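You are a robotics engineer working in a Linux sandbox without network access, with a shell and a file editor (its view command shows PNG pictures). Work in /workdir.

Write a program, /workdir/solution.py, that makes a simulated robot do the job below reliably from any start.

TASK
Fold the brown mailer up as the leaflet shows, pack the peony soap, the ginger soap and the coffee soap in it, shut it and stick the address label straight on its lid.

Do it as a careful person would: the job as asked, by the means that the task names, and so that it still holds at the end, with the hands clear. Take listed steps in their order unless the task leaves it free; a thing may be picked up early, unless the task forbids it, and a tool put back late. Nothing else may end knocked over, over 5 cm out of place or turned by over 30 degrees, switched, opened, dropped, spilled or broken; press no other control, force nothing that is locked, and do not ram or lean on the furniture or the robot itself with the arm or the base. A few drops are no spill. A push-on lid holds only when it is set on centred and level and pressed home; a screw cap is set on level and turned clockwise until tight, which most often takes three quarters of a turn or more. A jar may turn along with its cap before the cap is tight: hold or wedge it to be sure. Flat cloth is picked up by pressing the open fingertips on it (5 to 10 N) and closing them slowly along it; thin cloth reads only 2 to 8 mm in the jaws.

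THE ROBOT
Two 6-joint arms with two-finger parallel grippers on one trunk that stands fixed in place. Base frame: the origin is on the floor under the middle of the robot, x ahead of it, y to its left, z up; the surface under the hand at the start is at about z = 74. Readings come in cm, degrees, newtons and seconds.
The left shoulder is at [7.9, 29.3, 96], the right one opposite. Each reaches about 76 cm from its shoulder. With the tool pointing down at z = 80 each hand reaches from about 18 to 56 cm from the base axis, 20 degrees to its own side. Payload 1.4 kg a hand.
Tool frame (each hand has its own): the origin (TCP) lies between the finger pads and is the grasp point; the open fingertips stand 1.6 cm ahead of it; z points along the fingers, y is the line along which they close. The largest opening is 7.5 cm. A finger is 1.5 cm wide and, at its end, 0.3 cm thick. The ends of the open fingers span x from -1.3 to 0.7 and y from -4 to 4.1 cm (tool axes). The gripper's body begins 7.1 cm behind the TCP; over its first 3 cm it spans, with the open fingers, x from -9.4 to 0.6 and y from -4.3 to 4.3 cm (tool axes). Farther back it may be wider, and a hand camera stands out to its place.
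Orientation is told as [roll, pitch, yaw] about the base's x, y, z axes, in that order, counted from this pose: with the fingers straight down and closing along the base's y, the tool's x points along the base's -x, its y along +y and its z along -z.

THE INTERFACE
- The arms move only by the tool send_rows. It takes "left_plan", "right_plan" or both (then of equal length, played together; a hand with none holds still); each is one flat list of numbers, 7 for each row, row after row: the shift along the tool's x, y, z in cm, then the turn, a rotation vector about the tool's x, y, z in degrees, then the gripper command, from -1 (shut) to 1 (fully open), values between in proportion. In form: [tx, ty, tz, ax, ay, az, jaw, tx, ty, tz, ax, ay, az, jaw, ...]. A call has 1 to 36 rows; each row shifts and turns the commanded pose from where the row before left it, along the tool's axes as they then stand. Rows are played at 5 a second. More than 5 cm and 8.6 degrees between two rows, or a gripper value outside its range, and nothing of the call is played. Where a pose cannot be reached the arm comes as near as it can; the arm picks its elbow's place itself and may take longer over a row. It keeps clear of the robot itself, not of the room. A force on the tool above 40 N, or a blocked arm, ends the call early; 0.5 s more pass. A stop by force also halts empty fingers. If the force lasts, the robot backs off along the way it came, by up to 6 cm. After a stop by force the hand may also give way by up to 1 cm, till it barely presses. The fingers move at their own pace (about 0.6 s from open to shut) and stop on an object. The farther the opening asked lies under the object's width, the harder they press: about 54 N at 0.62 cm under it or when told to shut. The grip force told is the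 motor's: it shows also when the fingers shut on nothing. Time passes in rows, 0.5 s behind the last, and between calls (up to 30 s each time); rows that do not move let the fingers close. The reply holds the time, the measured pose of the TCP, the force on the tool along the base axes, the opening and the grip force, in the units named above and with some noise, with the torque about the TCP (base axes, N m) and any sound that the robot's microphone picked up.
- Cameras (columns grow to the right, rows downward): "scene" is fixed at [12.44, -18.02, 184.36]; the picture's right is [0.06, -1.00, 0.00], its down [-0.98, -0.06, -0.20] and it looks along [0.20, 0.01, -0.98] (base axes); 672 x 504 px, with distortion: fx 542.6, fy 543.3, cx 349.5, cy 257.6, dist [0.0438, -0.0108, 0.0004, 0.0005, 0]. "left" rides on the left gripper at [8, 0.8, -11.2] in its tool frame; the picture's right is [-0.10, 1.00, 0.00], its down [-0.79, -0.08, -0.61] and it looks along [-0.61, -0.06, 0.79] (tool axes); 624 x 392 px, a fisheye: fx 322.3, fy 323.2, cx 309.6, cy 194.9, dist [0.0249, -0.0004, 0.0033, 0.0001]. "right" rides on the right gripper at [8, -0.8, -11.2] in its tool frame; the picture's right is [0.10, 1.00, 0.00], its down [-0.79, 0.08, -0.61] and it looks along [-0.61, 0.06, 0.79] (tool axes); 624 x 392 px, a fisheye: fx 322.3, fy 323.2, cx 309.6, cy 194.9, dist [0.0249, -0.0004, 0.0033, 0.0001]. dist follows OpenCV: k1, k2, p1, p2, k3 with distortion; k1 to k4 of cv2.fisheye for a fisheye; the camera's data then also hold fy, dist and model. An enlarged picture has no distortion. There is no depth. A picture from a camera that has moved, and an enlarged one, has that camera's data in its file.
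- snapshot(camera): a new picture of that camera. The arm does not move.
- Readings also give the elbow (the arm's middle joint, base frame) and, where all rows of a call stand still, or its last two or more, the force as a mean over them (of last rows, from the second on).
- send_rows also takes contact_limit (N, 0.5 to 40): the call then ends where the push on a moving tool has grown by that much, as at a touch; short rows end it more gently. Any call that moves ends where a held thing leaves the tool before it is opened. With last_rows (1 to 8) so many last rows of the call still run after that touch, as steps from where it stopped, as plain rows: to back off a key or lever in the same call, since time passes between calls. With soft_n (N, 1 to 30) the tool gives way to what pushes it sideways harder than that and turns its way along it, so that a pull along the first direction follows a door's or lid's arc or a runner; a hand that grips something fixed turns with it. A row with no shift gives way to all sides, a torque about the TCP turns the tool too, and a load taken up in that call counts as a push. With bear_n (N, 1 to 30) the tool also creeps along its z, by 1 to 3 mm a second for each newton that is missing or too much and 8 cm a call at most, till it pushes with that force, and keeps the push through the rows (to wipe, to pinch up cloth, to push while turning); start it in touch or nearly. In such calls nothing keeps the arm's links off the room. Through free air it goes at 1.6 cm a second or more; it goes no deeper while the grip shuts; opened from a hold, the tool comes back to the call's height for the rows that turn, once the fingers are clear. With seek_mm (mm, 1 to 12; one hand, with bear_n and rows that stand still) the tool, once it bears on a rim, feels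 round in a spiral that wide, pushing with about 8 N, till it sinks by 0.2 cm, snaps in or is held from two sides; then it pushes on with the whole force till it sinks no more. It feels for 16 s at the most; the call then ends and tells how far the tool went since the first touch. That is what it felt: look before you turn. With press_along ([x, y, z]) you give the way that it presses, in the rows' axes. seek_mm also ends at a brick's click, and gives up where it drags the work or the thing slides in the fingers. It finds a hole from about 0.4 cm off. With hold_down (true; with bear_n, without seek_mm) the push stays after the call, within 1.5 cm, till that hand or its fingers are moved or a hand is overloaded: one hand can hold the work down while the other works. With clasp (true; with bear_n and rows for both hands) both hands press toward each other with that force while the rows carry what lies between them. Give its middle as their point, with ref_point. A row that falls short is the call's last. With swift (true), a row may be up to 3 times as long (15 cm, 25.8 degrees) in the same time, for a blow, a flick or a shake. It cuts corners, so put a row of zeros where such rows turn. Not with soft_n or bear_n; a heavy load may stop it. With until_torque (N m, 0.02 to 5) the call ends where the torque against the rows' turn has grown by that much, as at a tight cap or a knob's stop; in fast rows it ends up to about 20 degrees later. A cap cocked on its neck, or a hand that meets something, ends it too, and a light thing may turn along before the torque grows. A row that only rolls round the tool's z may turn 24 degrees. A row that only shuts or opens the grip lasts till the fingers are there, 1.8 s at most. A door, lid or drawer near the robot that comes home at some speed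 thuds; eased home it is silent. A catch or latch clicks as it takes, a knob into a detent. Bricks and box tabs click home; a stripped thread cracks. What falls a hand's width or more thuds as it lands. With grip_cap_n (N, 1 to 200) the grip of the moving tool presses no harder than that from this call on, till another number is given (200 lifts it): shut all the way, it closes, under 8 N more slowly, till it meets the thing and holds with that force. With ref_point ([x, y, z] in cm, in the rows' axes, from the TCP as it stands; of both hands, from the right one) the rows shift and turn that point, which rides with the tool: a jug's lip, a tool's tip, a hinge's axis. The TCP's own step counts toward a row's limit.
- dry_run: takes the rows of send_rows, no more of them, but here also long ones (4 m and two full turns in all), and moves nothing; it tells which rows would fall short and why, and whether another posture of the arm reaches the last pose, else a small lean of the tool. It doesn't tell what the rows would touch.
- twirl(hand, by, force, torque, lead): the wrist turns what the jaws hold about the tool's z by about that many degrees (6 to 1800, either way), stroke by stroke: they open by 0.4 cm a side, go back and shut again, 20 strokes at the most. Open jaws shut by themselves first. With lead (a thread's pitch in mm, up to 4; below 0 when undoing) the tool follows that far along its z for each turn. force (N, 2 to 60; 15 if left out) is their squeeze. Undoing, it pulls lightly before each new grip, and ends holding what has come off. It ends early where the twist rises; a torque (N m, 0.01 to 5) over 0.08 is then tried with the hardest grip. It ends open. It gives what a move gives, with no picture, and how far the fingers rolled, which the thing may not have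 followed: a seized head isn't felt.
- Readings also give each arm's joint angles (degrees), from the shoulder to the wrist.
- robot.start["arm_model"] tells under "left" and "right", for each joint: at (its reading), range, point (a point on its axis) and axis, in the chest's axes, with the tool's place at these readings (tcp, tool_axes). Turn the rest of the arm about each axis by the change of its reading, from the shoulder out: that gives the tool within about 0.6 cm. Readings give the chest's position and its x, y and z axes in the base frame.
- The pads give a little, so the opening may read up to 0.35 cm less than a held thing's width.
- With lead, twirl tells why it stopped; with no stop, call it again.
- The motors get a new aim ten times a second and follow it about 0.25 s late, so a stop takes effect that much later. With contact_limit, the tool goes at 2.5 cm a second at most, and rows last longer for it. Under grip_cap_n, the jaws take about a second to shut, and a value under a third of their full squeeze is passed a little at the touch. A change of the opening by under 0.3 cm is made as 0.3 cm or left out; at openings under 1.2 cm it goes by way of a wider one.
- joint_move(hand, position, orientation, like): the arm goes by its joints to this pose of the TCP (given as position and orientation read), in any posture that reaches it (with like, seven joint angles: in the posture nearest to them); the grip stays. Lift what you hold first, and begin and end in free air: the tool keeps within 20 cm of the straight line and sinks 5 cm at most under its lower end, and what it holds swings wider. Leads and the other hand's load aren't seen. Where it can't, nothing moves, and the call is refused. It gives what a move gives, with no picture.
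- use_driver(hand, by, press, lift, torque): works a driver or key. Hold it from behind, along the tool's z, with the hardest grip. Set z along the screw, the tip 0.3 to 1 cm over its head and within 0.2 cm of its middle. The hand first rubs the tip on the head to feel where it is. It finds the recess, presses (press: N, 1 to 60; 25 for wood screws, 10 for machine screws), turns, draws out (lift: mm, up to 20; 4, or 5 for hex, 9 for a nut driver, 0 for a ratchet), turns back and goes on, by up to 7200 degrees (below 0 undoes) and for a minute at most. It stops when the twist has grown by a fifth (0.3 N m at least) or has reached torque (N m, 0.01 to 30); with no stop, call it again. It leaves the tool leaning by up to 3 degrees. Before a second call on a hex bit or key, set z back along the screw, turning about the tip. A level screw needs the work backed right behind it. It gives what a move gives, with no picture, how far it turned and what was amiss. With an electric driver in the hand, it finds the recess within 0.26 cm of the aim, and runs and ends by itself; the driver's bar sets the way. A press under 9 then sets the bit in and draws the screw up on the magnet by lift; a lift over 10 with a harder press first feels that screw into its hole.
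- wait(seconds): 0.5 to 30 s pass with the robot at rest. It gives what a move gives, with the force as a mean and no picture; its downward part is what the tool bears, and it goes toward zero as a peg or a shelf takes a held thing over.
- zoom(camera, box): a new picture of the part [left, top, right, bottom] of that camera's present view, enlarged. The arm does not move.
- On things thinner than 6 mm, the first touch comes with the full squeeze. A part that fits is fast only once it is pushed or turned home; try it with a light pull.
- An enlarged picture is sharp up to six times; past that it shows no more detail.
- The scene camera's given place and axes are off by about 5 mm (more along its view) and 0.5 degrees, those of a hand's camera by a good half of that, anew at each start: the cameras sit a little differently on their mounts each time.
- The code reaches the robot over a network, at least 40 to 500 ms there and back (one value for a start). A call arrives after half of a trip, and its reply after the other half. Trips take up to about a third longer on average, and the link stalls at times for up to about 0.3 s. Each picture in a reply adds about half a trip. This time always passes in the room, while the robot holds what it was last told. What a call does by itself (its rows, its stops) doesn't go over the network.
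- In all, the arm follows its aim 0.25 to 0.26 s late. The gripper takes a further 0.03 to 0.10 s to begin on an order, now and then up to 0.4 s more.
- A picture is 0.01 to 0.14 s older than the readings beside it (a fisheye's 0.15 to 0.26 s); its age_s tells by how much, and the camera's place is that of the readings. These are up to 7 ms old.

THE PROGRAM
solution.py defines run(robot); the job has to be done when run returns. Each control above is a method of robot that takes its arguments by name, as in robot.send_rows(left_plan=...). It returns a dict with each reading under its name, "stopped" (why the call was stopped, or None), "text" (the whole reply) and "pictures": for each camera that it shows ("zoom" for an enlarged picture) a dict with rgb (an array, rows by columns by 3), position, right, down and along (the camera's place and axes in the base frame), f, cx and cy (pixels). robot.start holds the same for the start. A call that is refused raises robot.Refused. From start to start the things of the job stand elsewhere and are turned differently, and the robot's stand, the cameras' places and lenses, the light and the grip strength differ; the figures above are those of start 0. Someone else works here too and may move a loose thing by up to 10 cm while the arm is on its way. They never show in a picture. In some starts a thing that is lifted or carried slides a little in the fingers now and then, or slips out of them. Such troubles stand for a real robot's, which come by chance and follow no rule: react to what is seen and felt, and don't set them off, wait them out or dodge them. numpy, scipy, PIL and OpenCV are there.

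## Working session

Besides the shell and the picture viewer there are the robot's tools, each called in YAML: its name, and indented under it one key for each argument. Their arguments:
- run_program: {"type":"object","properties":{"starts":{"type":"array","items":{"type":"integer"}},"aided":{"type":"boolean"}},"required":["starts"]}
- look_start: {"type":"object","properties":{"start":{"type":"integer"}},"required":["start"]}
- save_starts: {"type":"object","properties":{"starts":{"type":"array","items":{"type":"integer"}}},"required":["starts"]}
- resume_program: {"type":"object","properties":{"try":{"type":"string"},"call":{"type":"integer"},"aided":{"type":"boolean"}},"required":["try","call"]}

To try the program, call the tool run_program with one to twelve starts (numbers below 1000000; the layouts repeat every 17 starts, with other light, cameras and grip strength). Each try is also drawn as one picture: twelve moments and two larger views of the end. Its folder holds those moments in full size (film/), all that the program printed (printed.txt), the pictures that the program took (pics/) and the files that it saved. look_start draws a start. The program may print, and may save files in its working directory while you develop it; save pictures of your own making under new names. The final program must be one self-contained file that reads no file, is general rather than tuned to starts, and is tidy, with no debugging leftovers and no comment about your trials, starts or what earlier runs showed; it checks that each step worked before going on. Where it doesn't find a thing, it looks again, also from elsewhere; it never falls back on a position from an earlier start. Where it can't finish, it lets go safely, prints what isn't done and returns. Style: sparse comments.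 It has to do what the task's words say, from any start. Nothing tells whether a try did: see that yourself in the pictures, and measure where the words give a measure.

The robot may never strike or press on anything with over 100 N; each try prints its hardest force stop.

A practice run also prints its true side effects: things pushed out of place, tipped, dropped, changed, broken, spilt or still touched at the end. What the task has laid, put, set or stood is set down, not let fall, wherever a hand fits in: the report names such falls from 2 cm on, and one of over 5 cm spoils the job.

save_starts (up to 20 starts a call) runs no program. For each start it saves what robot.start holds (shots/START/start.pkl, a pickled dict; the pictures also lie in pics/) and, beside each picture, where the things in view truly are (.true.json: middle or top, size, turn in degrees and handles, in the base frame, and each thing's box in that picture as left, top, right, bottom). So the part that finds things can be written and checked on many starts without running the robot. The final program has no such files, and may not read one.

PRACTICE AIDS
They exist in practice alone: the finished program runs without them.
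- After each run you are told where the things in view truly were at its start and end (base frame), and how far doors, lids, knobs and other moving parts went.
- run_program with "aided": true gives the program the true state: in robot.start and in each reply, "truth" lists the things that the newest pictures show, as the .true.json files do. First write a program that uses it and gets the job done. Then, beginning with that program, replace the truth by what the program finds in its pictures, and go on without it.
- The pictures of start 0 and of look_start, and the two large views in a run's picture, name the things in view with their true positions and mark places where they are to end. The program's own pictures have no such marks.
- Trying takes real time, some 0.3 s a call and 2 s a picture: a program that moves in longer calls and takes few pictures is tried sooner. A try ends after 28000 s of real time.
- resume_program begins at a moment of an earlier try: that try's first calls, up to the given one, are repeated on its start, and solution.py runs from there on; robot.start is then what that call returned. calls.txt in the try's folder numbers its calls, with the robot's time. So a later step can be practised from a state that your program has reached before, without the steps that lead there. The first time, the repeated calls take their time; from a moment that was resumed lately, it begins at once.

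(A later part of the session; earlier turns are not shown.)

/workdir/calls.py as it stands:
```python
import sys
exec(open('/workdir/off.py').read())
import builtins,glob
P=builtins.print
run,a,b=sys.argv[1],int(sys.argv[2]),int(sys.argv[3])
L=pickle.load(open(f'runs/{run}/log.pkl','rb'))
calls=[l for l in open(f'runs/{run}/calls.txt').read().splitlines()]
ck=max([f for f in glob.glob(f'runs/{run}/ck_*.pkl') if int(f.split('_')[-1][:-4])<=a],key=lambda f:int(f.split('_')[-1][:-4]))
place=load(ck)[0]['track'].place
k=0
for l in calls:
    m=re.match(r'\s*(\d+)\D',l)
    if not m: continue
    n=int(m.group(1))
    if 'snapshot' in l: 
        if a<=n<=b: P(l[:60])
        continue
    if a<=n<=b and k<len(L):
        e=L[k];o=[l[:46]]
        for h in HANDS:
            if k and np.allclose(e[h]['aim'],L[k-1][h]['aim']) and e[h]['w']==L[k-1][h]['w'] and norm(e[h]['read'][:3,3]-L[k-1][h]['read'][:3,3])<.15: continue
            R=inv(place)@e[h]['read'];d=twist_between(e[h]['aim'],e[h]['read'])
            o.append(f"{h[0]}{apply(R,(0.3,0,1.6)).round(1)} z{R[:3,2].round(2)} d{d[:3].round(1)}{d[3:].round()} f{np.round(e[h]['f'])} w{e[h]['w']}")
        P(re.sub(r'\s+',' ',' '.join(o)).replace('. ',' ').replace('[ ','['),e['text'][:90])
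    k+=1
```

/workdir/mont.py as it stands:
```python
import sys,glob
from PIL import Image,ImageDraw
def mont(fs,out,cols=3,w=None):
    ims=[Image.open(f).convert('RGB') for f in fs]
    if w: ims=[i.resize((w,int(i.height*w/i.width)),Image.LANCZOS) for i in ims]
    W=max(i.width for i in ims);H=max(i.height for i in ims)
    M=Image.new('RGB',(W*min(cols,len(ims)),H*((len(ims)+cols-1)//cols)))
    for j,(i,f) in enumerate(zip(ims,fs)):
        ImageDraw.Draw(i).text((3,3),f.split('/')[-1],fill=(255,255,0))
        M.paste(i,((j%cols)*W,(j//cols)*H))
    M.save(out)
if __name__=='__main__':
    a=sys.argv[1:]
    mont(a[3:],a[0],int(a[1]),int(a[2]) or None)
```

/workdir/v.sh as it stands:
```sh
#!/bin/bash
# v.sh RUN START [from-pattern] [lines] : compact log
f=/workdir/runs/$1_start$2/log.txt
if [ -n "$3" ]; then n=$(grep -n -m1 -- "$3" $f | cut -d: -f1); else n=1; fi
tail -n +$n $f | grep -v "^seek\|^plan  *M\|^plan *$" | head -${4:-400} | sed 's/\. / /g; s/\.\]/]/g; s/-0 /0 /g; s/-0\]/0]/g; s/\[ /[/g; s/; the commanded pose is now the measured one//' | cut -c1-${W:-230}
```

```bash
cd /workdir && cat src/h_job.py src/y_main.py
```

```text
def facing(along, closing):
    """Tool axes for fingers that point along one direction and close along another."""
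    z = unit(along)
    y = unit(closing - z * dot(z, np.asarray(closing, float)))
    return np.column_stack([np.cross(y, z), y, z])


def tilted(yaw=0.0, lean=0.0, toward=0.0):
    """Tool axes: fingers down, turned by yaw, then leant so that they point toward a compass direction."""
    return rot(rot(EZ, toward) @ -EY, lean) @ rot(EZ, yaw) @ TOOL_DOWN


def tip_of(T, opening, finger):
    """Where a fingertip (1 or -1 along the tool's y, 0 for the middle) is."""
    return apply(T, (0.3, finger * (opening / 2 + 0.12) if finger else 0, 1.6))


def touch(place, R, opening=None, finger=0, force=(0, 0, 0), torque=(0, 0, 0)):
    """The step that puts a fingertip at a place."""
    tip = tip_of(np.eye(4), opening, finger)
    return Step(pose(np.asarray(place, float) - R @ tip, R), opening, force, tip, torque)


def lifted(step, by, opening=None):
    return Step(shifted(step.T, by), step.opening if opening is None else opening)


def backed(step, by, opening=None):
    return lifted(step, -by * step.T[:3, 2], opening)


def both(path):
    return dict.fromkeys(HANDS, path)


def sweep(start, end, step=10):
    return np.linspace(start, end, int(np.ceil(abs(end - start) / step)) + 1)


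def own(hand, name):
    """A panel's name, given its name in the mirror image that the hand's steps are written in."""
    return re.sub("left|right", lambda m: hand if m.group() == "left" else OTHER[hand], name)


def off_trunk(hand, step, where):
    """How far a hand stays ahead of the robot's trunk, for each of many spots of the step's frame."""
    parts = hand_parts(hand, 0)
    whole, palm = (laid_at(where, apply(step.T, points))[..., 0].min(axis=1) for points in (np.vstack(parts), parts[4]))
    return np.minimum(whole - 14, palm - 18.4)


PARK = touch((2, 16, 13), tilted(-80, 22, -85), OPEN)
OVERSEE = touch((-3, 17, 12), tilted(-30, 27, -40), OPEN)
REST = touch((33, 34, 95), tilted(-20, 10, 0), OPEN)
SURVEY = [touch((32, 19, 97), tilted(-30, 10, 0), OPEN), touch((42, 30, 94), tilted(-85, 26, 0), OPEN),
          touch((42, 35, 95), tilted(0, 14, 0), OPEN), touch((40, 45, 93), tilted(-70, 28, 35), OPEN),
          touch((47, 25, 96), tilted(-40, 30, 0), OPEN), touch((30, 38, 95), tilted(-50, 8, 0), OPEN)]
SOAP_SPOTS = spots((18, 76, 1.2), (-14, 56, 1.2), (0, 165, 15))
LABEL_SPOTS = spots((22, 64, 1.5), (-54, -8, 1.5), (-60, 60, 10))
SOAPS = ("peony", "ginger", "coffee")
EASY = 14.0


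class Job:
    """What is known of the things on the table, and the means to look and move in the mailer's frame.

    Steps in that frame are written for the left hand and mirrored for the right.
    """

    def __init__(self, robot):
        self.robot = robot
        self.arms = Arms(robot)
        self.track = Tracker(self.arms)
        self.room = self.label = None
        self.soaps, self.locked, self.packed, self.shifts = {}, [], [], []
        self.calibrated = self.shut = self.labelled = False

    @property
    def place(self):
        return self.track.place

    @property
    def angles(self):
        return self.track.angles

    def picture(self, hand):
        return View(hand, self.robot.snapshot(camera=hand)["pictures"][hand], self.arms)

    def glance(self, *hands, moved=(0.5, 2), shapes=()):
        """Refines the estimate of a mailer that a hand holds."""
        self.track.may_have_moved(*moved)
        self.track.fit([self.picture(hand) for hand in hands], shapes)

    def look(self, *hands, shapes=()):
        """Brings the mailer's estimate up to date. Returns False where it lay somewhere else than expected."""
        self.views = [self.picture(hand) for hand in hands]
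        spot = spot_of(self.place)
        where = spots_round(spot, 12, 1.5, 24, 4)
        scores = mailer_scores(self.views, self.place, self.angles, where)
        near = scores[np.all(np.abs(where - spot) < (2, 2, 5), axis=1)].max()
        if scores.max() < 0.1:
            raise Lost
        stayed = near > 0.65 * scores.max() or scores.max() < 0.2
        where = spots_round(where[np.argmax(scores)], 1.5, 0.5, 4, 1)
        outlined = on_table(*where[np.argmax(mailer_scores(self.views, self.place, self.angles, where))])
        before = self.track.kept()
        share = self.track.fit(self.views, shapes) if stayed else -1
        if share < 0.5:
            first = self.track.kept()
            self.track.restore(before)
            self.track.place = outlined
            self.track.may_have_moved(1, 3)
            if self.track.fit(self.views, shapes) < share:
                self.track.restore(first)
        S(self, 'seek %.2f %.2f' % (near, scores.max()), [])
        return stayed

    def measure(self, hand, name, angles):
        self.look(hand, shapes=[{name: a} for a in angles])
        return self.angles[name]

    def move(self, paths, **options):
        paths = {h: [step.mirrored(SIDE[h]) for step in as_steps(p)] for h, p in paths.items()}
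        return self.arms.move(paths, self.place, **options)

    def local(self, hand, step):
        """A step in the base frame as it is written in the mailer's."""
        return step.placed(inv(self.place)).mirrored(SIDE[hand])

    def at(self, hand):
        return self.local(hand, Step(self.arms[hand].at)).T

    def step(self, hand):
        return self.local(hand, self.arms[hand].step)

    def angles_for(self, hand):
        """The creases' angles as they are in the mirror image that the hand's steps are written in."""
        return {name: self.angles[own(hand, name)] for name in CREASES}

    def travel(self, goals, height=9.5):
        """Moves hands over the mailer, with the fingertips at least this high on the way."""
        paths = {}
        for hand, goal in goals.items():
            if self.arms[hand].adrift:
                self.arms.anchor(hand)
            here = Step(self.at(hand), self.arms[hand].step.opening)
            if np.any(gap(self.step(hand).T, goal.T) > (0.3, 1)) or here.opening != goal.opening:
                paths[hand] = [lifted(s, EZ * max(0, height + 1.6 - s.T[2, 3])) for s in (here, goal)] + [goal]
        if paths:
            self.move(paths, rest=2)

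    def rest(self, *hands):
        self.travel({h: self.local(h, REST.mirrored(SIDE[h])) for h in hands})

    def margin(self, hand, path):
        return min(self.arms[hand].margin(self.place @ step.mirrored(SIDE[hand]).T) for step in as_steps(path))

    def reach(self, hand, steps):
        """How much steps in the base frame have to spare, as in ease, with nothing but the robot itself in the way."""
        return min(min(self.arms[hand].margin(step.T), 5 * off_trunk(hand, step, np.zeros((1, 3)))[0]) for step in steps)

    def ease(self, keys, where, blocks=()):
        """How much hand poses have to spare, for each of many spots of their frame: in degrees of joint travel,
        with a centimetre of room counted as five degrees."""
        frames, least = on_table(*where.T), np.full(len(where), EASY)
        keys = [(hand, step.mirrored(SIDE[hand])) for hand, step in keys]
        for hand, step in keys:
            least = np.minimum(least, self.arms[hand].margin(frames @ step.T))
        for hand, step in keys:
            live = least > -15
            points = laid_at(where[live], apply(step.T, hand_points(hand, step.opening)))
            spare = 5 * np.minimum(self.room.clearance(points, blocks), off_trunk(hand, step, where[live]))
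            for tip in (tip_of(step.T, step.opening, finger) for finger in (1, -1)):
                if tip[2] < 0.55:
                    inset = self.room.inset(laid_at(where[live], [tip])[:, 0])
                    spare = np.minimum(spare, 5 * np.maximum(inset, -inset - 1.5))
            least[live] = np.minimum(least[live], spare)
        return least


def sight_soaps(job, views, kinds):
    """Notes where the wanted soaps lie, each from the picture that shows it best."""
    seen = [find_soaps(view, view.without(job.place, job.angles), SOAP_SPOTS) for view in views]
    for kind in kinds:
        fits = [found[kind] for found in seen if kind in found]
        if fits:
            job.soaps[kind] = max(fits, key=lambda fit: fit[0])[1]


def sight_label(view, where):
    """The label's pose on its feeder and how well it fits."""
    spot, score = find_label(view, where)
    T, share = fit_label(view, shifted(on_table(*spot), LABEL_Z * EZ), vec(2, 2, 0.5, 1.5, 1.5, 8))
    return T, score * share


def survey(job):
    """Looks the table over till the blank, the soaps and the label are found."""
    job.arms.move({h: shifted(job.arms[h].goal, 2 * EZ) for h in HANDS})
    views, placed, labels = [], False, []
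    for k, step in enumerate(SURVEY):
        job.arms.move({h: step.mirrored(SIDE[h]) for h in HANDS}, rest=3)
        views += [job.picture(h) for h in HANDS]
        if k < 2:
            continue
        if not placed:
            spot, score = find_mailer(views, {})
            if score < 0.4:
                continue
            placed, job.track.place = True, on_table(*spot)
            for hand in HANDS:
                job.track.fit_mount(hand, [view for view in views if view.source == hand])
            job.track.fit(views)
        fresh = views[2 * len(labels):]
        sight_soaps(job, fresh[::2], [kind for kind in SOAPS if kind not in job.soaps])
        labels += [sight_label(view, LABEL_SPOTS) for view in fresh[1::2]]
        job.label, fit = max(labels, key=lambda label: label[1])
        if len(job.soaps) == len(SOAPS) and fit > 0.33:
            job.room = Room(views, job.place, job.soaps.values(), job.label)
            return
    raise Failed("the blank, the label or a soap was not found")


def calibrate(job):
    """Looks at the blank from close by in several postures, to learn the arms' errors."""
    for yaw, lean, *tip in ((-80, 15, 0, 17, 12), (-20, 10, -1, 14, 11), (-110, 30, 2, 13, 10), (-60, 20, 1, 16, 12)):
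        job.travel(both(touch(tip, tilted(yaw, lean, -60), OPEN)))
        job.look(*HANDS)
    job.calibrated = True


def all_tasks():
    tasks = [pry_front()] + [pry(side) for side in HANDS for pry in (pry_back_ear, pry_side)] + [stand_front()]
    tasks += [TurnInFrontEar(side) for side in HANDS] + [stand_back_ear(side) for side in HANDS]
    return tasks + [FirstSide(), SecondSide()] + [Pack(kind) for kind in SOAPS] + [Shut(), Label()]


def free_hands(job):
    """Sets down a soap that is held, lets go of everything and lifts the hands clear."""
    arms = job.arms
    for hand in HANDS:
        arms.anchor(hand)
    if arms["left"].step.opening == 0 and holds_soap(job):
        T = arms["left"].at
        arms.move({"left": shifted(T, (TABLE + 1.5 - T[2, 3]) * EZ)}, speed=5, contact_limit=10)
    loose = {h: Step(arms[h].at, min(OPEN, arms[h].width + 2)) for h in HANDS}
    arms.move({h: [step] * 3 + [lifted(step, EZ * max(2, TABLE + 16 - step.T[2, 3]))] for h, step in loose.items()},
              speed=8, grip_cap_n=200)
    arms.move({h: Step(shifted(arms[h].goal, SIDE[h] * 6 * EY), OPEN) for h in HANDS})


def search_mailer(job):
    """Looks for the mailer from high up, from one place after another."""
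    views = []
    for step in SURVEY[1:]:
        job.arms.move({h: lifted(step, 6 * EZ).mirrored(SIDE[h]) for h in HANDS}, rest=3)
        views += [job.picture(h) for h in HANDS]
        spot, score = find_mailer(views, job.angles)
        if score > 0.4 and abs(wrap(spot[2] - heading(job.place))) < 60:
            job.track.place = on_table(*spot)
            job.track.may_have_moved(1.5, 4)
            job.track.fit(views)
            return
    raise Failed("the mailer was not found")


def work(job, tasks):
    """Tries the first task that isn't done, till none is left."""
    while todo := [task for task in tasks if not task.done(job)]:
        task = todo[0]
        if task.tries == 0:
            raise Failed(task.trouble)
        task.tries -= 1
        try:
            make_room(job, todo)
            if not job.calibrated:
                calibrate(job)
                ckpt(job, tasks, 'calibrated')
            way = task.way(job, spot_of(job.place))
            S(job, f'* {task.trouble} way {[w is way for w in task.ways].index(True)} ease {task.ease(job, spot_of(job.place)[None]).max():.0f} at {spot_of(job.place)}', [])
            task.attempt(job, way)
        except (Lost, job.robot.Refused):
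            S(job, '!! ' + __import__("traceback").format_exc(), [])
            free_hands(job)
            search_mailer(job)
        ckpt(job, tasks, task)


def run(robot):
    job, tasks = Job(robot), all_tasks()
    try:
        survey(job)
        work(job, tasks)
        job.rest(*HANDS)
        print("The mailer is folded, packed, shut and labelled.")
    except (Failed, robot.Refused) as trouble:
        print(f"Not finished: {trouble}.")
        for task in tasks:
            if not task.done(job):
                print("Not done:", task.trouble)
        free_hands(job)
```

```bash
cd /workdir && cat src/i_move.py src/g_room.py && W=170 ./v.sh 088 12 "" 400 | tail -60
```

```text
PLACES = spots((33, 48, 1.5), (-8, 24, 2), (-25, 25, 5))
BASE_CORNERS = box_corners((-HALF_X, HALF_X), (-HALF_Y, HALF_Y), (0,))


def outline(shape):
    return edge_points(shape)[::5]


class Task:
    """A part of the job. It can be done in several ways; keys are the hand poses that a way depends on."""

    shape, ways, tries = {}, [None], 4
    soap = mapped = None

    def ease(self, job, where):
        """For each way and each spot of the mailer, how much there is to spare."""
        room = np.minimum(job.room.clearance(laid_at(where, outline(self.shape))) + 0.5,
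                          job.room.inset(laid_at(where, BASE_CORNERS)).min(axis=1))
        return np.minimum([job.ease(self.keys(way), where) for way in self.ways], 6 * room)

    def way(self, job, spot):
        return self.ways[np.argmax(self.ease(job, spot[None])[:, 0])]


def soaps_covered(job, shape, where):
    """How many soaps would be in the way, for each spot of the mailer."""
    points = laid_at(where, np.vstack([outline(shape), (0, HALF_Y + 1 if shape else INNER_END + 2, 0)]))
    return np.sum([soap_block(spot).distance(points).min(axis=1) < 1.8 for spot in job.soaps.values()], axis=0)


def plan(job, tasks):
    """A spot for the mailer for each task, with room to spare and few moves. The first is None if it can stay."""
    here = spot_of(job.place)
    where = np.vstack([here, PLACES])
    apart = norm((where[:, None] - where) * (1, 1, 0.3))
    cost, onward, covered = np.zeros(len(where)), [], {}
    for task in tasks[::-1]:
        if len(task.shape) not in covered:
            covered[len(task.shape)] = 7 * soaps_covered(job, task.shape, where)
        moving = (apart > 0) * (9 + 0.15 * apart) + covered[len(task.shape)] * ((apart > 0) | (task is tasks[0]))
        if task.mapped is None:
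            task.mapped = task.ease(job, PLACES).max(axis=0)
        ease = np.r_[task.ease(job, here[None]).max(), task.mapped]
        cost = cost + 0.12 * (EASY - ease) ** 2 + 8 * np.maximum(0, 4 - ease) + 0.02 * norm((where - (39, 1, 0)) * (1, 1, 0.5))
        total = cost + moving
        cost = total.min(axis=1)
        onward.append(total.argmin(axis=1))
    chosen = [0]
    for step in onward[::-1]:
        chosen.append(step[chosen[-1]])
    return where[chosen[1:]], chosen[1] != 0


def route_to(job, target):
    """Spots along a way for the mailer to a target, round whatever stands on the table."""
    start = spot_of(job.place)
    vias = spots((-9, 9, 3), (-9, 9, 3), (0, 1, 0.125))
    vias = vias * (1, 1, 0) + start + (target - start) * np.column_stack([0.5 + 0 * vias[:, :2], vias[:, 2]])
    s = np.linspace(0, 1, 13)[:, None, None]
    routes = np.swapaxes(np.vstack([start + s * (vias - start), vias + s[1:] * (target - vias)]), 0, 1)
    spare = np.minimum(job.room.clearance(laid_at(routes, outline(job.angles))),
                       job.room.inset(laid_at(routes, BASE_CORNERS)).min(axis=-1) + 2)
    lacking = np.maximum(0, np.minimum(2.5, np.linspace(spare[0, 0], spare[0, -1], spare.shape[1])) - spare)
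    steps = norm(np.diff(routes, axis=1) * (1, 1, 0.35))
    return routes[np.argmin(steps.sum(axis=1) + 0.5 * (steps ** 2).sum(axis=1) + 3 * (lacking ** 2).sum(axis=1))]


def slide_blank(job, route):
    """Slides the blank under two fingertips, as far along a route as they can take it in one stroke."""
    handles = [(0, 14), (0, -14), (1, 8), (1, -8)]
    flat = max(job.angles.values()) < 8
    if flat:
        handles += [(0, 21), (0, -21), (0, 0), (-9, 7), (-9, -7), (9, 12), (9, -12), (18, 7), (18, -7), (18, 0), (26, 0)]
    tips = laid_at(route, [(*handle, CARD) for handle in handles])
    strokes = {}
    for hand in HANDS:
        strokes[hand] = []
        for k in range(len(handles)):
            options = []
            for lean in (10, 19, 30)[:2 + flat]:
                R = tilted(0, lean, -50)
                where = tips[:, k] * (1, 1, 0)
                ease = np.minimum(job.ease([(hand, touch(0.6 * EZ, R, 0))], where), 5 * job.room.inset(where))
                options.append((np.minimum.accumulate(ease), R))
            strokes[hand].append(max(options, key=lambda option: option[0].clip(0, 8).sum()))

    def reach(pair):
        a, b = pair
        ease = np.minimum(strokes["left"][a][0], strokes["right"][b][0])
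        return np.sum(np.minimum.accumulate(np.minimum(ease, 5 * (tips[:, a, 1] - tips[:, b, 1] - 19))) > 5)

    pair = max(np.ndindex(len(handles), len(handles)), key=reach)
    count, pair = reach(pair), dict(zip(HANDS, pair))
    if count < 2:
        raise Failed("the blank lies out of reach")

    def pressing(hand, n, force=(0, 0, 0)):
        return touch(tips[n, pair[hand]], Step(pose(R=strokes[hand][pair[hand]][1])).mirrored(SIDE[hand]).T[:3, :3], 0, force=force)

    job.travel({h: job.local(h, lifted(pressing(h, 0), 9 * EZ, OPEN)) for h in HANDS})
    before = job.place
    if not job.look(*HANDS) or norm(job.place[:3, 3] - before[:3, 3]) > 2:
        return
    tips = apply(job.place @ inv(before), tips[:1]) * np.linspace(1, 0, len(tips))[:, None, None] \
        + tips - tips[:1] * np.linspace(1, 0, len(tips))[:, None, None]
    job.arms.move({h: [lifted(pressing(h, 0), z * EZ) for z in (4, 1.2)] for h in HANDS}, speed=12, rest=1)
    job.arms.move({h: [pressing(h, 0), pressing(h, 0, -5 * EZ)] for h in HANDS}, speed=4, rest=1)
    held = [apply(inv(job.place) @ job.arms[h].at, (0.3, 0, 1.6)) for h in HANDS]
    marks = np.unique(np.r_[np.arange(0, count, 3), count - 1])
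    job.arms.move({h: [pressing(h, b, 2.3 * unit(tips[b, pair[h]] - tips[a, pair[h]]) - 5 * EZ) for a, b in zip(marks, marks[1:])]
                   for h in HANDS}, speed=7, rest=2)
    S(job, 'slid', HANDS)
    ends = [apply(job.arms[h].at, (0.3, 0, 1.6)) for h in HANDS]
    turn = atan2(*(ends[0] - ends[1])[1::-1]) - atan2(*(held[0] - held[1])[1::-1])
    job.track.place = on_table(*(np.mean(ends, axis=0) - rot(EZ, turn) @ np.mean(held, axis=0))[:2], turn)
    job.arms.move({h: [Step(job.arms[h].at, 0), Step(shifted(job.arms[h].at, 3 * EZ), 0),
                       Step(shifted(job.arms[h].at, 10 * EZ), OPEN)] for h in HANDS}, speed=14, rest=2)
    job.track.may_have_moved(1, 4)
    job.look(*HANDS)


def at_side(y, z, tilt, lean, opening, force=(0, 0)):
    """The step with the inner fingertip at a place in the box's cross-section."""
    return touch((0.3 + (lean - 12) / 16, y, z), rot(EX, -tilt) @ tilted(0, lean, 0), opening, -1, (0, *force))


def astride_side(z, opening, press=0.0):
    """The step with a side wall between the fingers, leant so far that the palm reaches the wall's top."""
    return Step(at_side(10.5 - opening / 2, z, 0, 46, opening).T, opening, -press * EZ, (0.4, 0, -7))


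def take_wall(job, hand):
    """Grips a locked side wall. Returns whether it is between the fingers."""
    job.travel({hand: astride_side(9.5, 4.5)})
    job.move({hand: [astride_side(6, 3.5), astride_side(2.6, 2.8)]}, speed=10, rest=1)
    job.arms.grip({hand: 0})
    S(job, 'wall', [hand])
    return job.arms[hand].width > 0.45


def let_go(job, hands, opening=3.5, by=8 * EZ):
    steps = {h: Step(job.at(h), opening) for h in hands}
    job.move({h: [job.step(h).toward(Step(step.T, job.step(h).opening), x) for x in (0.4, 0.8, 1, 1)]
              + [step, step, lifted(step, by)] for h, step in steps.items()}, speed=14)


def oversee(job, moved=(0.6, 2), shapes=()):
    job.travel(both(OVERSEE))
    job.track.may_have_moved(*moved)
    return job.look(*HANDS, shapes=shapes)


def carry_box(job, route):
    """Slides the box along a route by a locked side wall."""
    hand = job.locked[0]
    job.rest(OTHER[hand])
    if take_wall(job, hand):
        grasp = inv(job.place) @ job.arms[hand].at
        job.arms.move({hand: [on_table(*spot) @ grasp for spot in route[6::6]]}, speed=10, spin=20, rest=2)
        job.track.place = on_table(*spot_of(job.arms[hand].at @ inv(grasp)))
    let_go(job, [hand])
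    oversee(job, (1, 3))


def beside_box(away=0.0, push=0.0):
    return at_side(HALF_Y + 0.3 + away, 3.8, 22, 14, 0, (-push, 0))


def clasp_box(job, route):
    """Slides the shut box along a route between the two hands."""
    job.travel(both(lifted(beside_box(2), 6 * EZ)))
    job.move(both([beside_box(1.5), beside_box(0.3), beside_box(), beside_box(0, 6)]), speed=8, rest=1)
    job.arms.move({h: [beside_box(0, 6).mirrored(SIDE[h]).placed(on_table(*spot)) for spot in route[6::6]] for h in HANDS},
                  speed=7, spin=15, rest=2)
    job.track.place = on_table(*route[-1])
    job.move(both([beside_box(), beside_box(2), lifted(beside_box(2), 6 * EZ)]), speed=10)
    oversee(job, (1, 3))


class Block:
    """An upright box on the table, given by its extent in a frame."""

    def __init__(self, frame, x, y, height):
        self.back, self.low, self.high = inv(frame), vec(x[0], y[0], -9), vec(x[1], y[1], height)

    def distance(self, points):
        local = apply(self.back, points)
        out = np.maximum(self.low - local, local - self.high)
        return norm(np.maximum(out, 0)) + np.minimum(out.max(axis=-1), 0)


def soap_block(spot):
    return Block(on_table(*spot), *[(-x / 2, x / 2) for x in SOAP[:2]], SOAP[2])


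def feeder_block(label):
    return Block(on_table(*spot_of(label)), (-3.0, 11.4), (-6.0, 6.0), LABEL_Z + 0.2)


def box_blocks(place, open_lid=True):
    walls = Block(place, (-HALF_X - 0.3, HALF_X + 0.3), (-HALF_Y - 0.2, HALF_Y + 0.2), 7.1)
    return [walls, Block(place, (HALF_X - 0.6, HALF_X + 1.2), (-WING_END, WING_END), 25)][:1 + open_lid]


class Room:
    """The table from above: its front and left edge, and what stands on it."""

    CORNER = vec(0, -70)

    def __init__(self, views, place, soaps, label):
        cells = laid_at(np.zeros(3), spots((0, 99, 1), (-70, 69, 1), (0, 0, 1))).reshape(100, 140, 3)
        votes = np.nan_to_num([view.values(view.foreign, cells) for view in views])
        bare = ndimage.binary_opening(votes.min(axis=0) < -0.5, iterations=2)
        known = [soap_block(spot).distance(cells) < 4 for spot in soaps] + [feeder_block(label).distance(cells) < 3]
        known.append(depth_in(apply(inv(place), cells)[..., None, :2]).max(axis=-1) > -2.5)
        parts = ndimage.label(bare | np.any(known, axis=0))[0]
        free = parts == np.bincount(parts[parts > 0]).argmax()
        bare &= free & (votes.sum(axis=0) < -0.3)
        self.front = np.percentile(np.argmax(bare, axis=0)[bare.any(axis=0)], 25) - 0.5
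        self.left = 69.5 - np.percentile(np.argmax(bare[:, ::-1], axis=1)[bare.any(axis=1)], 30)
        free |= (cells[..., 0] < self.front + 2.5) | (cells[..., 1] > self.left - 2.5)
        self.open = ndimage.distance_transform_edt(ndimage.binary_closing(np.pad(free, 4, "edge"), iterations=2)[4:-4, 4:-4]) - 0.5
        self.feeder = feeder_block(label)

    def inset(self, points):
        """How far points lie inside the table's edges."""
        return np.minimum(points[..., 0] - self.front, self.left - points[..., 1])

    def clearance(self, points, blocks=()):
        """The least distance of each set of points from all that stands on the table."""
        i, j = np.moveaxis(np.int32(np.clip(points[..., :2] - self.CORNER + 0.5, 0, np.subtract(self.open.shape, 1))), -1, 0)
        least = np.maximum(self.open[i, j], points[..., 2] - TABLE - 16).min(axis=-1)
        for block in (self.feeder, *blocks):
            low = (points[..., 2] < TABLE + block.high[2] + 3).reshape(-1, points.shape[-2]).any(axis=0)
            least = np.minimum(least, block.distance(points[..., low, :]).min(axis=-1, initial=9))
        return np.minimum(least, points[..., 0].min(axis=-1) - 14)
      tab 10.01 0.77 [90.3, 68.7, 110.1]
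release l[2.5 9.7 2.1] e[0 -0.1 0.4][1 0 0] x[4 -1 -9] w1.3 M[2 0.3] -2  
      tab 10.01 0.77 [89.9, 69.4, 109.4]
  !! 228 |left hand out of reach, approached as far as the arm can: row 10 (row 10: the arm would meet the robot's body; short by 0.4 cm and 1.0 degrees) |heard: click, c
press l[1.4 10.2 0.7] e[-1 0.1 -1 ][1 2 0] x[5 1 -26] w1.0 M[2 0.3] -2 li96 lt84 
      tab 10.14 0.60 [89.6, 83.8, 96.5]
release l[2.5 9.8 2 ] e[0.1 0 0.3][0 0 0] x[3 -1 -9] w1.4 M[2 0.3] -2 li94 lt85 
      tab 10.04 0.58 [89.6, 85.4, 94.0]
  look238 0.71 [38.8 -1  -7.2] [0.9 0  0.2] lt90/85 rfe94/91 li90/94
== call 238 t568 ok
plan [[39.0, -2.0, 0.0], [40.5, 10.0, 5.0]] M[0.9 0.1] 0  
wall l[2.1 10.7 2.6] e[-0.3 0.1 0 ][0 0 0] x[1 0 -1] w0.9 g51 M[0.8 0.1] 0  
  look247 0.69 [40.5 10   4.3] [0.9  0.2 -0.3] lt90/84 rfe94/91 li90/95 rbe96/88
* the right side did not lock way 0 ease 13 at [40.48 10 4.29] M[0.9 0.1] 0  
wall l[2.2 10.6 2.5] e[-0.3 0 -0.1][0 0 0] x[1 0 -1] w0.9 g51 M[0.8 0.1] 0 li96 
  look252 0.64 [40.5 10.1  3.9] [0.8 0.1 0.1] li90/96 lt90/84 rfe94/91
arc r[1.8 8.5 8.8] e[-0.1 -0.3 0.6][-1 0 -1] x[4 -6 -4] w4.4 M[0.9 0.1] 0 rbe91 ri52 ro90 rt13 
roll r[2.2 6.1 4.3] e[-0.1 -0.6 0 ][-1 0 -1] x[0 -1 -3] w4.4 M[1 0.2] 1 ri120 rt11 
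  !! 259 |stopped in row 5 (right hand): the held thing left the tool
roll r[2.2 9.4 2 ] e[-0.2 -0.6 0 ][-1 0 0] x[2 1 -6] w1.1 g4 M[1 0.2] 1 ri122 rt54 
felt r[2.2 9.6 2 ] e[-0.2 -0.5 0.3][-1 0 -1] x[4 0 -8] w0.8 g41 M[1 0.2] 1 rt58 
  !! 262 |heard: click, click |stopped in row 11 (right hand): the arm was blocked
press r[2.5 10.2 2 ] e[0.2 0 0.2][0 0 0] x[0 0 0] w0.9 g4 M[1.3 -0.5] 1 rbe90 rfe90 ri99 rt81 
      tab 10.15 0.63 [89.7, 81.0, 99.3]
release r[2.5 10 1.8] e[0 0.1 0.1][0 -1 0] x[1 0 -6] w1.3 M[1.3 -0.5] 1 ri89 rt90 
      tab 10.03 0.52 [89.6, 90.1, 89.3]
  look272 0.70 [40.6  9.9  4.8] [0.8 0.2 0.2] lt90/83 li90/96
== call 272 t639 ok
plan [[39.0, -2.0, 0.0]] M[0.8 0.1] 0  
plan [[39.0, -2.0, 0.0]] M[0.9 -3.4] -8  
plan [[39.0, -2.0, 0.0]] M[0.9 -3.8] -9  
plan [[39.0, -2.0, 0.0]] M[0.9 -3.8] -9  
plan [[39.0, -2.0, 0.0]] M[0.9 -3.8] -9  
plan [[39.0, -2.0, 0.0]] M[0.9 -3.8] -9  
plan [[39.0, -2.0, 0.0]] M[0.9 -3.8] -9  
plan [[39.0, -2.0, 0.0]] M[0.9 -3.8] -9  
plan [[39.0, -2.0, 0.0]] M[0.9 -3.8] -9  
plan [[39.0, -2.0, 0.0]] M[0.9 -3.8] -9  
plan [[39.0, -2.0, 0.0]] M[1 -3.9] -9  
plan [[39.0, -2.0, 0.0]] M[1 -3.9] -9  
plan [[39.0, -2.0, 0.0]] M[1 -3.9] -9  
plan [[39.0, -2.0, 0.0]] M[1 -3.9] -9  
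plan [[39.0, -2.0, 0.0]] M[1 -3.9] -9  
plan [[39.0, -2.0, 0.0]] M[1 -3.9] -9  
plan [[39.0, -2.0, 0.0]] M[1 -3.9] -9  
plan [[39.0, -2.0, 0.0]] M[1 -3.9] -9  
plan [[39.0, -2.0, 0.0]] M[1 -3.9] -9  
plan [[39.0, -2.0, 0.0]] M[0.9 -4 ] -9  
Traceback (most recent call last):
  File "solution.py", line 2766, in run
    work(job,tasks)
    ~~~~^^^^^^^^^^^
  File "solution.py", line 2605, in work
    make_room(job, todo)
    ~~~~~~~~~^^^^^^^^^^^
  File "solution.py", line 1744, in make_room
    raise Failed("no room could be made for the work")
<run_path>.Failed: no room could be made for the work

<run_path>.Failed: no room could be made for the work
```

```bash
cd /workdir && W=170 ./v.sh 088 14 "" 400 | head -50; ls runs/088_start14 runs/088_start14/pics | head -80
```

```text
  look10 0.85 [46.4  9.3 23.7] [0.5 0  -0.7] 
found [46.43  9.32 23.71] {'peony': array([69.9,  37.5, 160.8]), 'ginger': array([56.7, 38.3,  2 ]), 'coffee': array([46.1,  37.6, 172.8])} [43.58 -18.99 -32.93] 34.5 46.
== call 10 t10 survey
peony (0, 41, 180, 13, 22) [3.38 -0.76 2.4 ] 0.47 M[0.4 -0.2] -1  
peony (0, 41, 180, 13, 22) [3.42 -0.84 2.4 ] 0.47 M[0.4 -0.2] -1  
peony (0, 41, 180, 13, 22) [3.42 -0.84 2.4 ] 0.46 M[0.4 -0.2] -1  
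peony (0, 41, 180, 13, 22) [3.46 -0.84 2.4 ] 0.48 M[0.4 -0.2] -1  
Traceback (most recent call last):
  File "solution.py", line 2766, in run
    work(job,tasks)
    ~~~~^^^^^^^^^^^
  File "solution.py", line 2605, in work
    make_room(job, todo)
    ~~~~~~~~~^^^^^^^^^^^
  File "solution.py", line 1744, in make_room
    raise Failed("no room could be made for the work")
<run_path>.Failed: no room could be made for the work

<run_path>.Failed: no room could be made for the work
runs/088_start14:
calls.txt
ck_10.npy
ck_10.pkl
film
film.png
log.pkl
log.txt
pics
printed.txt
solution.py

runs/088_start14/pics:
000_left.json
000_left.png
000_right.json
000_right.png
000_scene.json
000_scene.png
003_left.json
003_left.png
004_right.json
004_right.png
007_left.json
007_left.png
008_right.json
008_right.png
010_left.json
010_left.png
011_right.json
011_right.png
015_left.json
015_left.png
018_left.json
018_left.png
020_left.json
020_left.png
023_left.json
023_left.png
026_left.json
026_left.png
028_left.json
028_left.png
031_left.json
031_left.png
034_left.json
034_left.png
036_left.json
036_left.png
039_left.json
039_left.png
042_left.json
042_left.png
044_left.json
044_left.png
047_left.json
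047_left.png
050_left.json
050_left.png
052_left.json
052_left.png
055_left.json
055_left.png
058_left.json
058_left.png
060_left.json
060_left.png
063_left.json
063_left.png
066_left.json
066_left.png
068_left.json
068_left.png
071_left.json
071_left.png
074_left.json
074_left.png
076_left.json
076_left.png
079_left.json
```

```bash
cd /workdir && python3 mont.py /tmp/m.png 3 600 runs/088_start14/pics/{000_scene,015_left,018_left,020_left,023_left,026_left}.png; python3 calls.py 088_start14 10 28; python3 calls.py 088_start12 272 290; ls runs/088_start12/pics | tail -50 | head -20; cat src/f_find.py; cat off.py
```

```text
10 10.2 s snapshot
11 27.7 s send_rows r[-29.8 -34.8 21.7] z[0.12 -0.09 -0.99] d[0.7 -0.1 -0 ][1 -1 -1.] f[6 -2 3.] w7.5 
12 30.5 s send_rows l[29.3 16.7 6.2] z[0.68 -0.09 -0.73] d[0 -0.1 1.1][-1 -1 0.] f[-2 1 2.] w7.5 
13 30.6 s snapshot
14 34.4 s send_rows l[4.8 20.8 20.9] z[0.43 -0.2 -0.88] d[0.6 -0 0.1][-1 -1 1.] f[6 -0 2.] w7.5 
15 34.5 s snapshot
16 38.5 s send_rows l[7 25.5 21.1] z[0.25 -0.11 -0.96] d[-0.1 -0.2 0.1][1 -1 -1.] f[-8 -2 -3.] w7.5 
17 38.5 s snapshot
18 45.6 s send_rows l[29.4 17 6.2] z[0.68 -0.1 -0.73] d[0.1 0.2 1.1][-1 -1 0.] f[-1 1 2.] w7.5 
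19 45.7 s snapshot
20 51.0 s send_rows l[32.5 15.6 5.4] z[0.66 -0.2 -0.73] d[0.3 -0.4 0.8][0 -2 1.] f[-7 -0 1.] w7.5 
21 51.1 s snapshot
22 54.9 s send_rows l[4.9 20.8 20.8] z[0.43 -0.2 -0.88] d[0.6 -0 0.1][-1 -1 1.] f[5 1 2.] w7.5 
23 54.9 s snapshot
24 58.9 s send_rows l[7 25.5 21.2] z[0.25 -0.11 -0.96] d[-0.1 -0.2 0.2][1 -1 -1.] f[-8 -2 -4.] w7.5 
25 59.0 s snapshot
26 65.7 s send_rows l[29.2 17.1 5.8] z[0.68 -0.1 -0.73] d[-0 0.3 0.7][-1 -1 0.] f[-3 1 2.] w7.5 
27 65.8 s snapshot
28 69.6 s send_rows l[4.8 20.6 20.7] z[0.43 -0.2 -0.88] d[0.6 -0.2 0 ][-1 -1 1.] f[5 0 2.] w7.5 
272 640.0 s snapshot
273 646.3 s send_rows r[-10.9 -43.7 21.5] z[0.2 -0 -0.98] d[-0.4 0.2 -0.4][1 1 -0.] f[-4 2 -4.] w7.5 
274 651.2 s send_rows l[14.8 5.7 8.3] z[0.51 0.08 -0.85] d[0.2 -0.4 1.2][-1 -1 -1.] f[-1 -0 2.] w7.46 
275 651.5 s snapshot
276 657.7 s send_rows l[4.9 28.7 21.4] z[0.49 -0.03 -0.87] d[0.7 -0 0.1][0 -0 0.] f[6 -1 2.] w7.46 
277 658.0 s snapshot
278 667.1 s send_rows l[14.8 5.6 8.1] z[0.51 0.1 -0.86] d[0.2 -0.3 1.1][-0 -1 -1.] f[-1 -0 2.] w7.46 
279 667.5 s snapshot
280 673.8 s send_rows l[4.8 28.8 21.4] z[0.49 -0.03 -0.87] d[0.6 0.1 0.1][0 -1 0.] f[5 -1 1.] w7.46 
281 674.1 s snapshot
282 682.8 s send_rows l[15.9 5.8 8.2] z[0.31 0.04 -0.95] d[0.2 -0.6 1.1][-1 -1 -1.] f[-6 1 1.] w7.46 
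283 683.1 s snapshot
284 689.4 s send_rows l[4.6 28.7 21.2] z[0.49 -0.02 -0.87] d[0.4 -0.1 -0 ][0 -0 1.] f[4 -1 0.] w7.46 
285 689.7 s snapshot
286 698.5 s send_rows l[14.9 5.6 8.5] z[0.51 0.09 -0.86] d[0.3 -0.3 1.4][-0 -1 -1.] f[-1 0 4.] w7.46 
287 698.8 s snapshot
288 705.0 s send_rows l[4.9 28.8 21.2] z[0.49 -0.03 -0.87] d[0.7 -0 -0.1][0 -1 0.] f[6 -0 0.] w7.46 
289 705.3 s snapshot
290 714.4 s send_rows l[16.1 6.2 8.3] z[0.32 0.04 -0.95] d[0.4 -0.2 1.3][-1 -2 -1.] f[-2 1 2.] w7.46 
352_left.json
352_left.png
354_left.json
354_left.png
356_left.json
356_left.png
359_left.json
359_left.png
361_left.json
361_left.png
363_left.json
363_left.png
365_left.json
365_left.png
367_left.json
367_left.png
369_left.json
369_left.png
372_left.json
372_left.png


SOAP = vec(7.6, 4.6, 2.0)
LABEL, LABEL_Z = vec(6.0, 9.0), 7.6


def shares(view, image, where, *groups):
    """For each spot and each group of a thing's points, the sum of an image's values there over the group's size."""
    cuts = np.cumsum([len(group) for group in groups])[:-1]
    out = []
    for part in np.array_split(where, len(where) // 2000 + 1):
        values = np.nan_to_num(view.values(image, laid_at(part, np.vstack(groups))))
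        out.append([v.mean(axis=1) for v in np.split(values, cuts, axis=1)])
    return np.hstack(out)


def border(size, offset, z, count=5):
    """Points along the four sides of a rectangle, offset outward."""
    a, b, n = sides_of(box_corners((-1, 1), (-1, 1), (0,))[[0, 1, 3, 2], :2] * size[:2] / 2)
    points = a[:, None] + (b - a)[:, None] * (np.arange(count)[:, None] + 0.5) / count + offset * n[:, None]
    return np.dstack([points, np.full((4, count), z)])


def mailer_scores(views, place, angles, where):
    """How well the pictures show card inside the mailer's outline and none outside, for each spot."""
    frames = np.array(list(fold(angles).values()))
    inner, outer = edge_points(angles, -1.3), edge_points(angles, 1.5)
    score = 0
    for view in views:
        eye = apply(inv(place), view.camera.T[:3, 3])
        rim = np.flatnonzero(np.isinf(hits(frames, eye, outer).min(axis=1)))[::3]
        if len(rim):
            card = signed(np.minimum(view.warm - 0.09, 0.45 - view.warm) / 0.08)
            inside, outside = shares(view, card, where, inner[rim], outer[rim])
            score = score + (inside - outside) / 2
    return score


def find_mailer(views, angles):
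    """Where the mailer lies, and how well the pictures bear that out."""
    where = spots((24, 62, 2.5), (-20, 32, 2.5), (-180, 174, 6))
    for far, step, turn in ((2, 1, 6), (1, 0.5, 2), (0, 1, 0)):
        scores = mailer_scores(views, on_table(40, 0, 0), angles, where)
        where = spots_round(where[np.argmax(scores)], far, step, turn, 2 * step)
    return where[0], scores.max()


def fit_soap(view, image, spot):
    """Refines a soap's spot by its silhouette. Returns the spot and how well it fits."""
    for far, turn in ((1.5, 15), (0.6, 6), (0.24, 2.4)):
        eye = apply(inv(on_table(*spot)), view.camera.T[:3, 3])
        corners = box_corners(*[(-x / 2, x / 2) for x in SOAP[:2]], (0, SOAP[2]))
        shadow = eye + (corners - eye) * eye[2] / (eye[2] - corners[:, 2:])
        a, b, n = sides_of(cv2.convexHull(np.float32(shadow[:, :2]))[:, 0])
        rim = [(p + s * unit(q - p), m) for p, q, m in zip(a, b, n) for s in np.arange(0.3, norm(q - p), 0.6)]
        points, normals = np.pad(np.swapaxes(rim, 0, 1), ((0, 0), (0, 0), (0, 1)))
        where = spots_round(spot, far, far / 3, turn, turn / 3)
        groups = [np.vstack([points + s * x * normals for x in (0.15, 0.3, 0.3 + far / 2)]) for s in (-1, 1)]
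        inside, outside = shares(view, image, where, *groups)
        spot = where[np.argmax(inside - outside)]
    return spot, np.max(inside - outside) / 2


def soap_kind(view, spot):
    """Tells the soaps apart by the colour of their ends against that of the paper band."""
    ends, band = (laid_at(spot, box_corners(x, (-1.6, -0.8, 0, 0.8, 1.6), (SOAP[2],)))
                  for x in ((-3.3, -2.8, 2.8, 3.3), (-1.4, -0.7, 0, 0.7, 1.4)))
    ends, band = (np.array([view.values(c + 10.0, points) for c in np.moveaxis(view.camera.rgb, -1, 0)]) for points in (ends, band))
    if min(np.isfinite(ends[0]).sum(), np.isfinite(band[0]).sum()) < 8:
        return None
    red, green, blue = np.log(np.nanmedian(ends, axis=1) / np.nanpercentile(band, 70, axis=1))
    if red < -0.42:
        return "coffee" if blue < red - 0.15 else None
    if blue < green - 0.18:
        return "ginger"
    return "peony" if green < min(red, blue) - 0.03 and green < -0.08 else None


def find_soaps(view, image, where):
    """For each soap that a picture shows at one of the given spots: how well it fits, and its spot."""
    top = box_corners((-3.1, -1.6, 0, 1.6, 3.1), (-1.6, 0, 1.6), (SOAP[2],))
    inside, *sides = shares(view, image, where, top, *border(SOAP, 1.8, SOAP[2] / 2))
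    scores, found = np.minimum(inside, 0.3 * inside - 0.7 * np.mean(sides, axis=0)), {}
    for _ in range(6):
        if scores.max() < 0.4:
            break
        spot, fit = fit_soap(view, image, where[np.argmax(scores)])
        scores[norm(where[:, :2] - where[np.argmax(scores), :2]) < 4] = 0
        kind = soap_kind(view, spot)
        if kind and fit > found.get(kind, (0.45,))[0]:
            found[kind] = fit, spot
    return found


def find_label(view, where):
    """The likeliest spot of the label, white with the dark feeder behind it, and how well it fits."""
    white, dark = signed((view.glare + 0.25) / 0.7), signed(np.minimum(-view.glare / 0.4, (0.13 - view.warm) / 0.08))
    behind = box_corners((5, 7, 9), (-3.5, 0, 3.5), (LABEL_Z,))
    inside, outside = border(LABEL, -0.7, LABEL_Z, 7), border(LABEL, 1.0, LABEL_Z)
    for step in (0.5, 0.25, 0.1):
        parts = shares(view, white, where, *inside, *outside)
        scores = np.sort(parts[:4] - parts[4:], axis=0)[:3].mean(axis=0) / 2
        scores = np.minimum(scores, 0.2 + shares(view, dark, where, behind)[0])
        best = where[np.argmax(scores)]
        where = spots_round(best, 2 * step, step, 16 * step, 8 * step)
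    return best, scores.max()


def fit_label(view, T, spread):
    """Refines the label's pose by its white outline. Returns the pose and the share of it that was found."""
    a, b, n = sides_of(box_corners((-1, 1), (-1, 1), (0,))[[0, 1, 3, 2], :2] * LABEL / 2)
    points = np.column_stack([np.concatenate([a + s * (b - a) for s in np.linspace(0.06, 0.94, 16)]), np.zeros(64)])
    along, outward = (np.column_stack([np.tile(v, (16, 1)), np.zeros(64)]) for v in (unit(b - a), n))
    y, white = np.zeros(6), cv2.GaussianBlur(np.float32(view.camera.rgb.min(axis=2)), (0, 0), 0.8) + 13

    def pixels(y, offset=0):
        return view.camera.project(apply(nudged(T, y), points + offset))

    for reach in (22, 14, 8, 4, 3):
        uv = pixels(y)
        normal = unit(pixels(y, 0.05 * along) - uv)[:, ::-1] * (1, -1)
        normal *= np.sign(dot(normal, pixels(y, 0.05 * outward) - uv))[:, None]
        offsets = np.arange(-reach - 8, reach + 8.1, 0.5)
        light = view.along(white, uv, normal, offsets)
        beyond = ndimage.maximum_filter1d(light, 12, axis=1)[:, 25:-7]
        step = (light[:, 13:-19] - np.maximum(light[:, 19:-13], beyond)) / np.percentile(light, 90)
        d = offsets[16:-16][np.argmax(step + 0.5 * (light[:, 13:-19] - light[:, 19:-13]) / np.percentile(light, 90), axis=1)]
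        free = view.camera.inside(uv, 4) & (view.along(view.hidden, uv, normal, offsets[::8]).max(axis=1) == 0)
        seen = free & (step.max(axis=1) > 0.12)
        found = uv + d[:, None] * normal

        def misfit(y):
            return np.r_[dot(pixels(y) - found, normal)[seen], y / spread]

        fit = optimize.least_squares(misfit, y, loss="cauchy", f_scale=max(1.0, reach / 5))
        y = fit.x
    return nudged(T, y), np.sum(np.abs(fit.fun[:-6]) < 1.2) / len(points)
import glob,pickle
for _f in sorted(glob.glob('/workdir/src/[a-y]_*.py'))+['/workdir/dev.py']: exec(compile(open(_f).read(),_f,'exec'))
class FakeRobot:
    def __init__(s,i): s.start=pickle.load(open(f'/workdir/shots/{i}/start.pkl','rb'))
import builtins,json
P=builtins.print
def job_at(run,n):
    ck=max([f for f in glob.glob(f'/workdir/runs/{run}/ck_*.pkl') if int(f.split('_')[-1][:-4])<=n],key=lambda f:int(f.split('_')[-1][:-4]))
    J=Job.__new__(Job);J.__dict__.update(load(ck)[0]);return J
def pic(run,name):
    d=json.load(open(f'/workdir/runs/{run}/pics/{name}.json'));d['rgb']=cv2.imread(f'/workdir/runs/{run}/pics/{name}.png')[...,::-1].copy();return d
```

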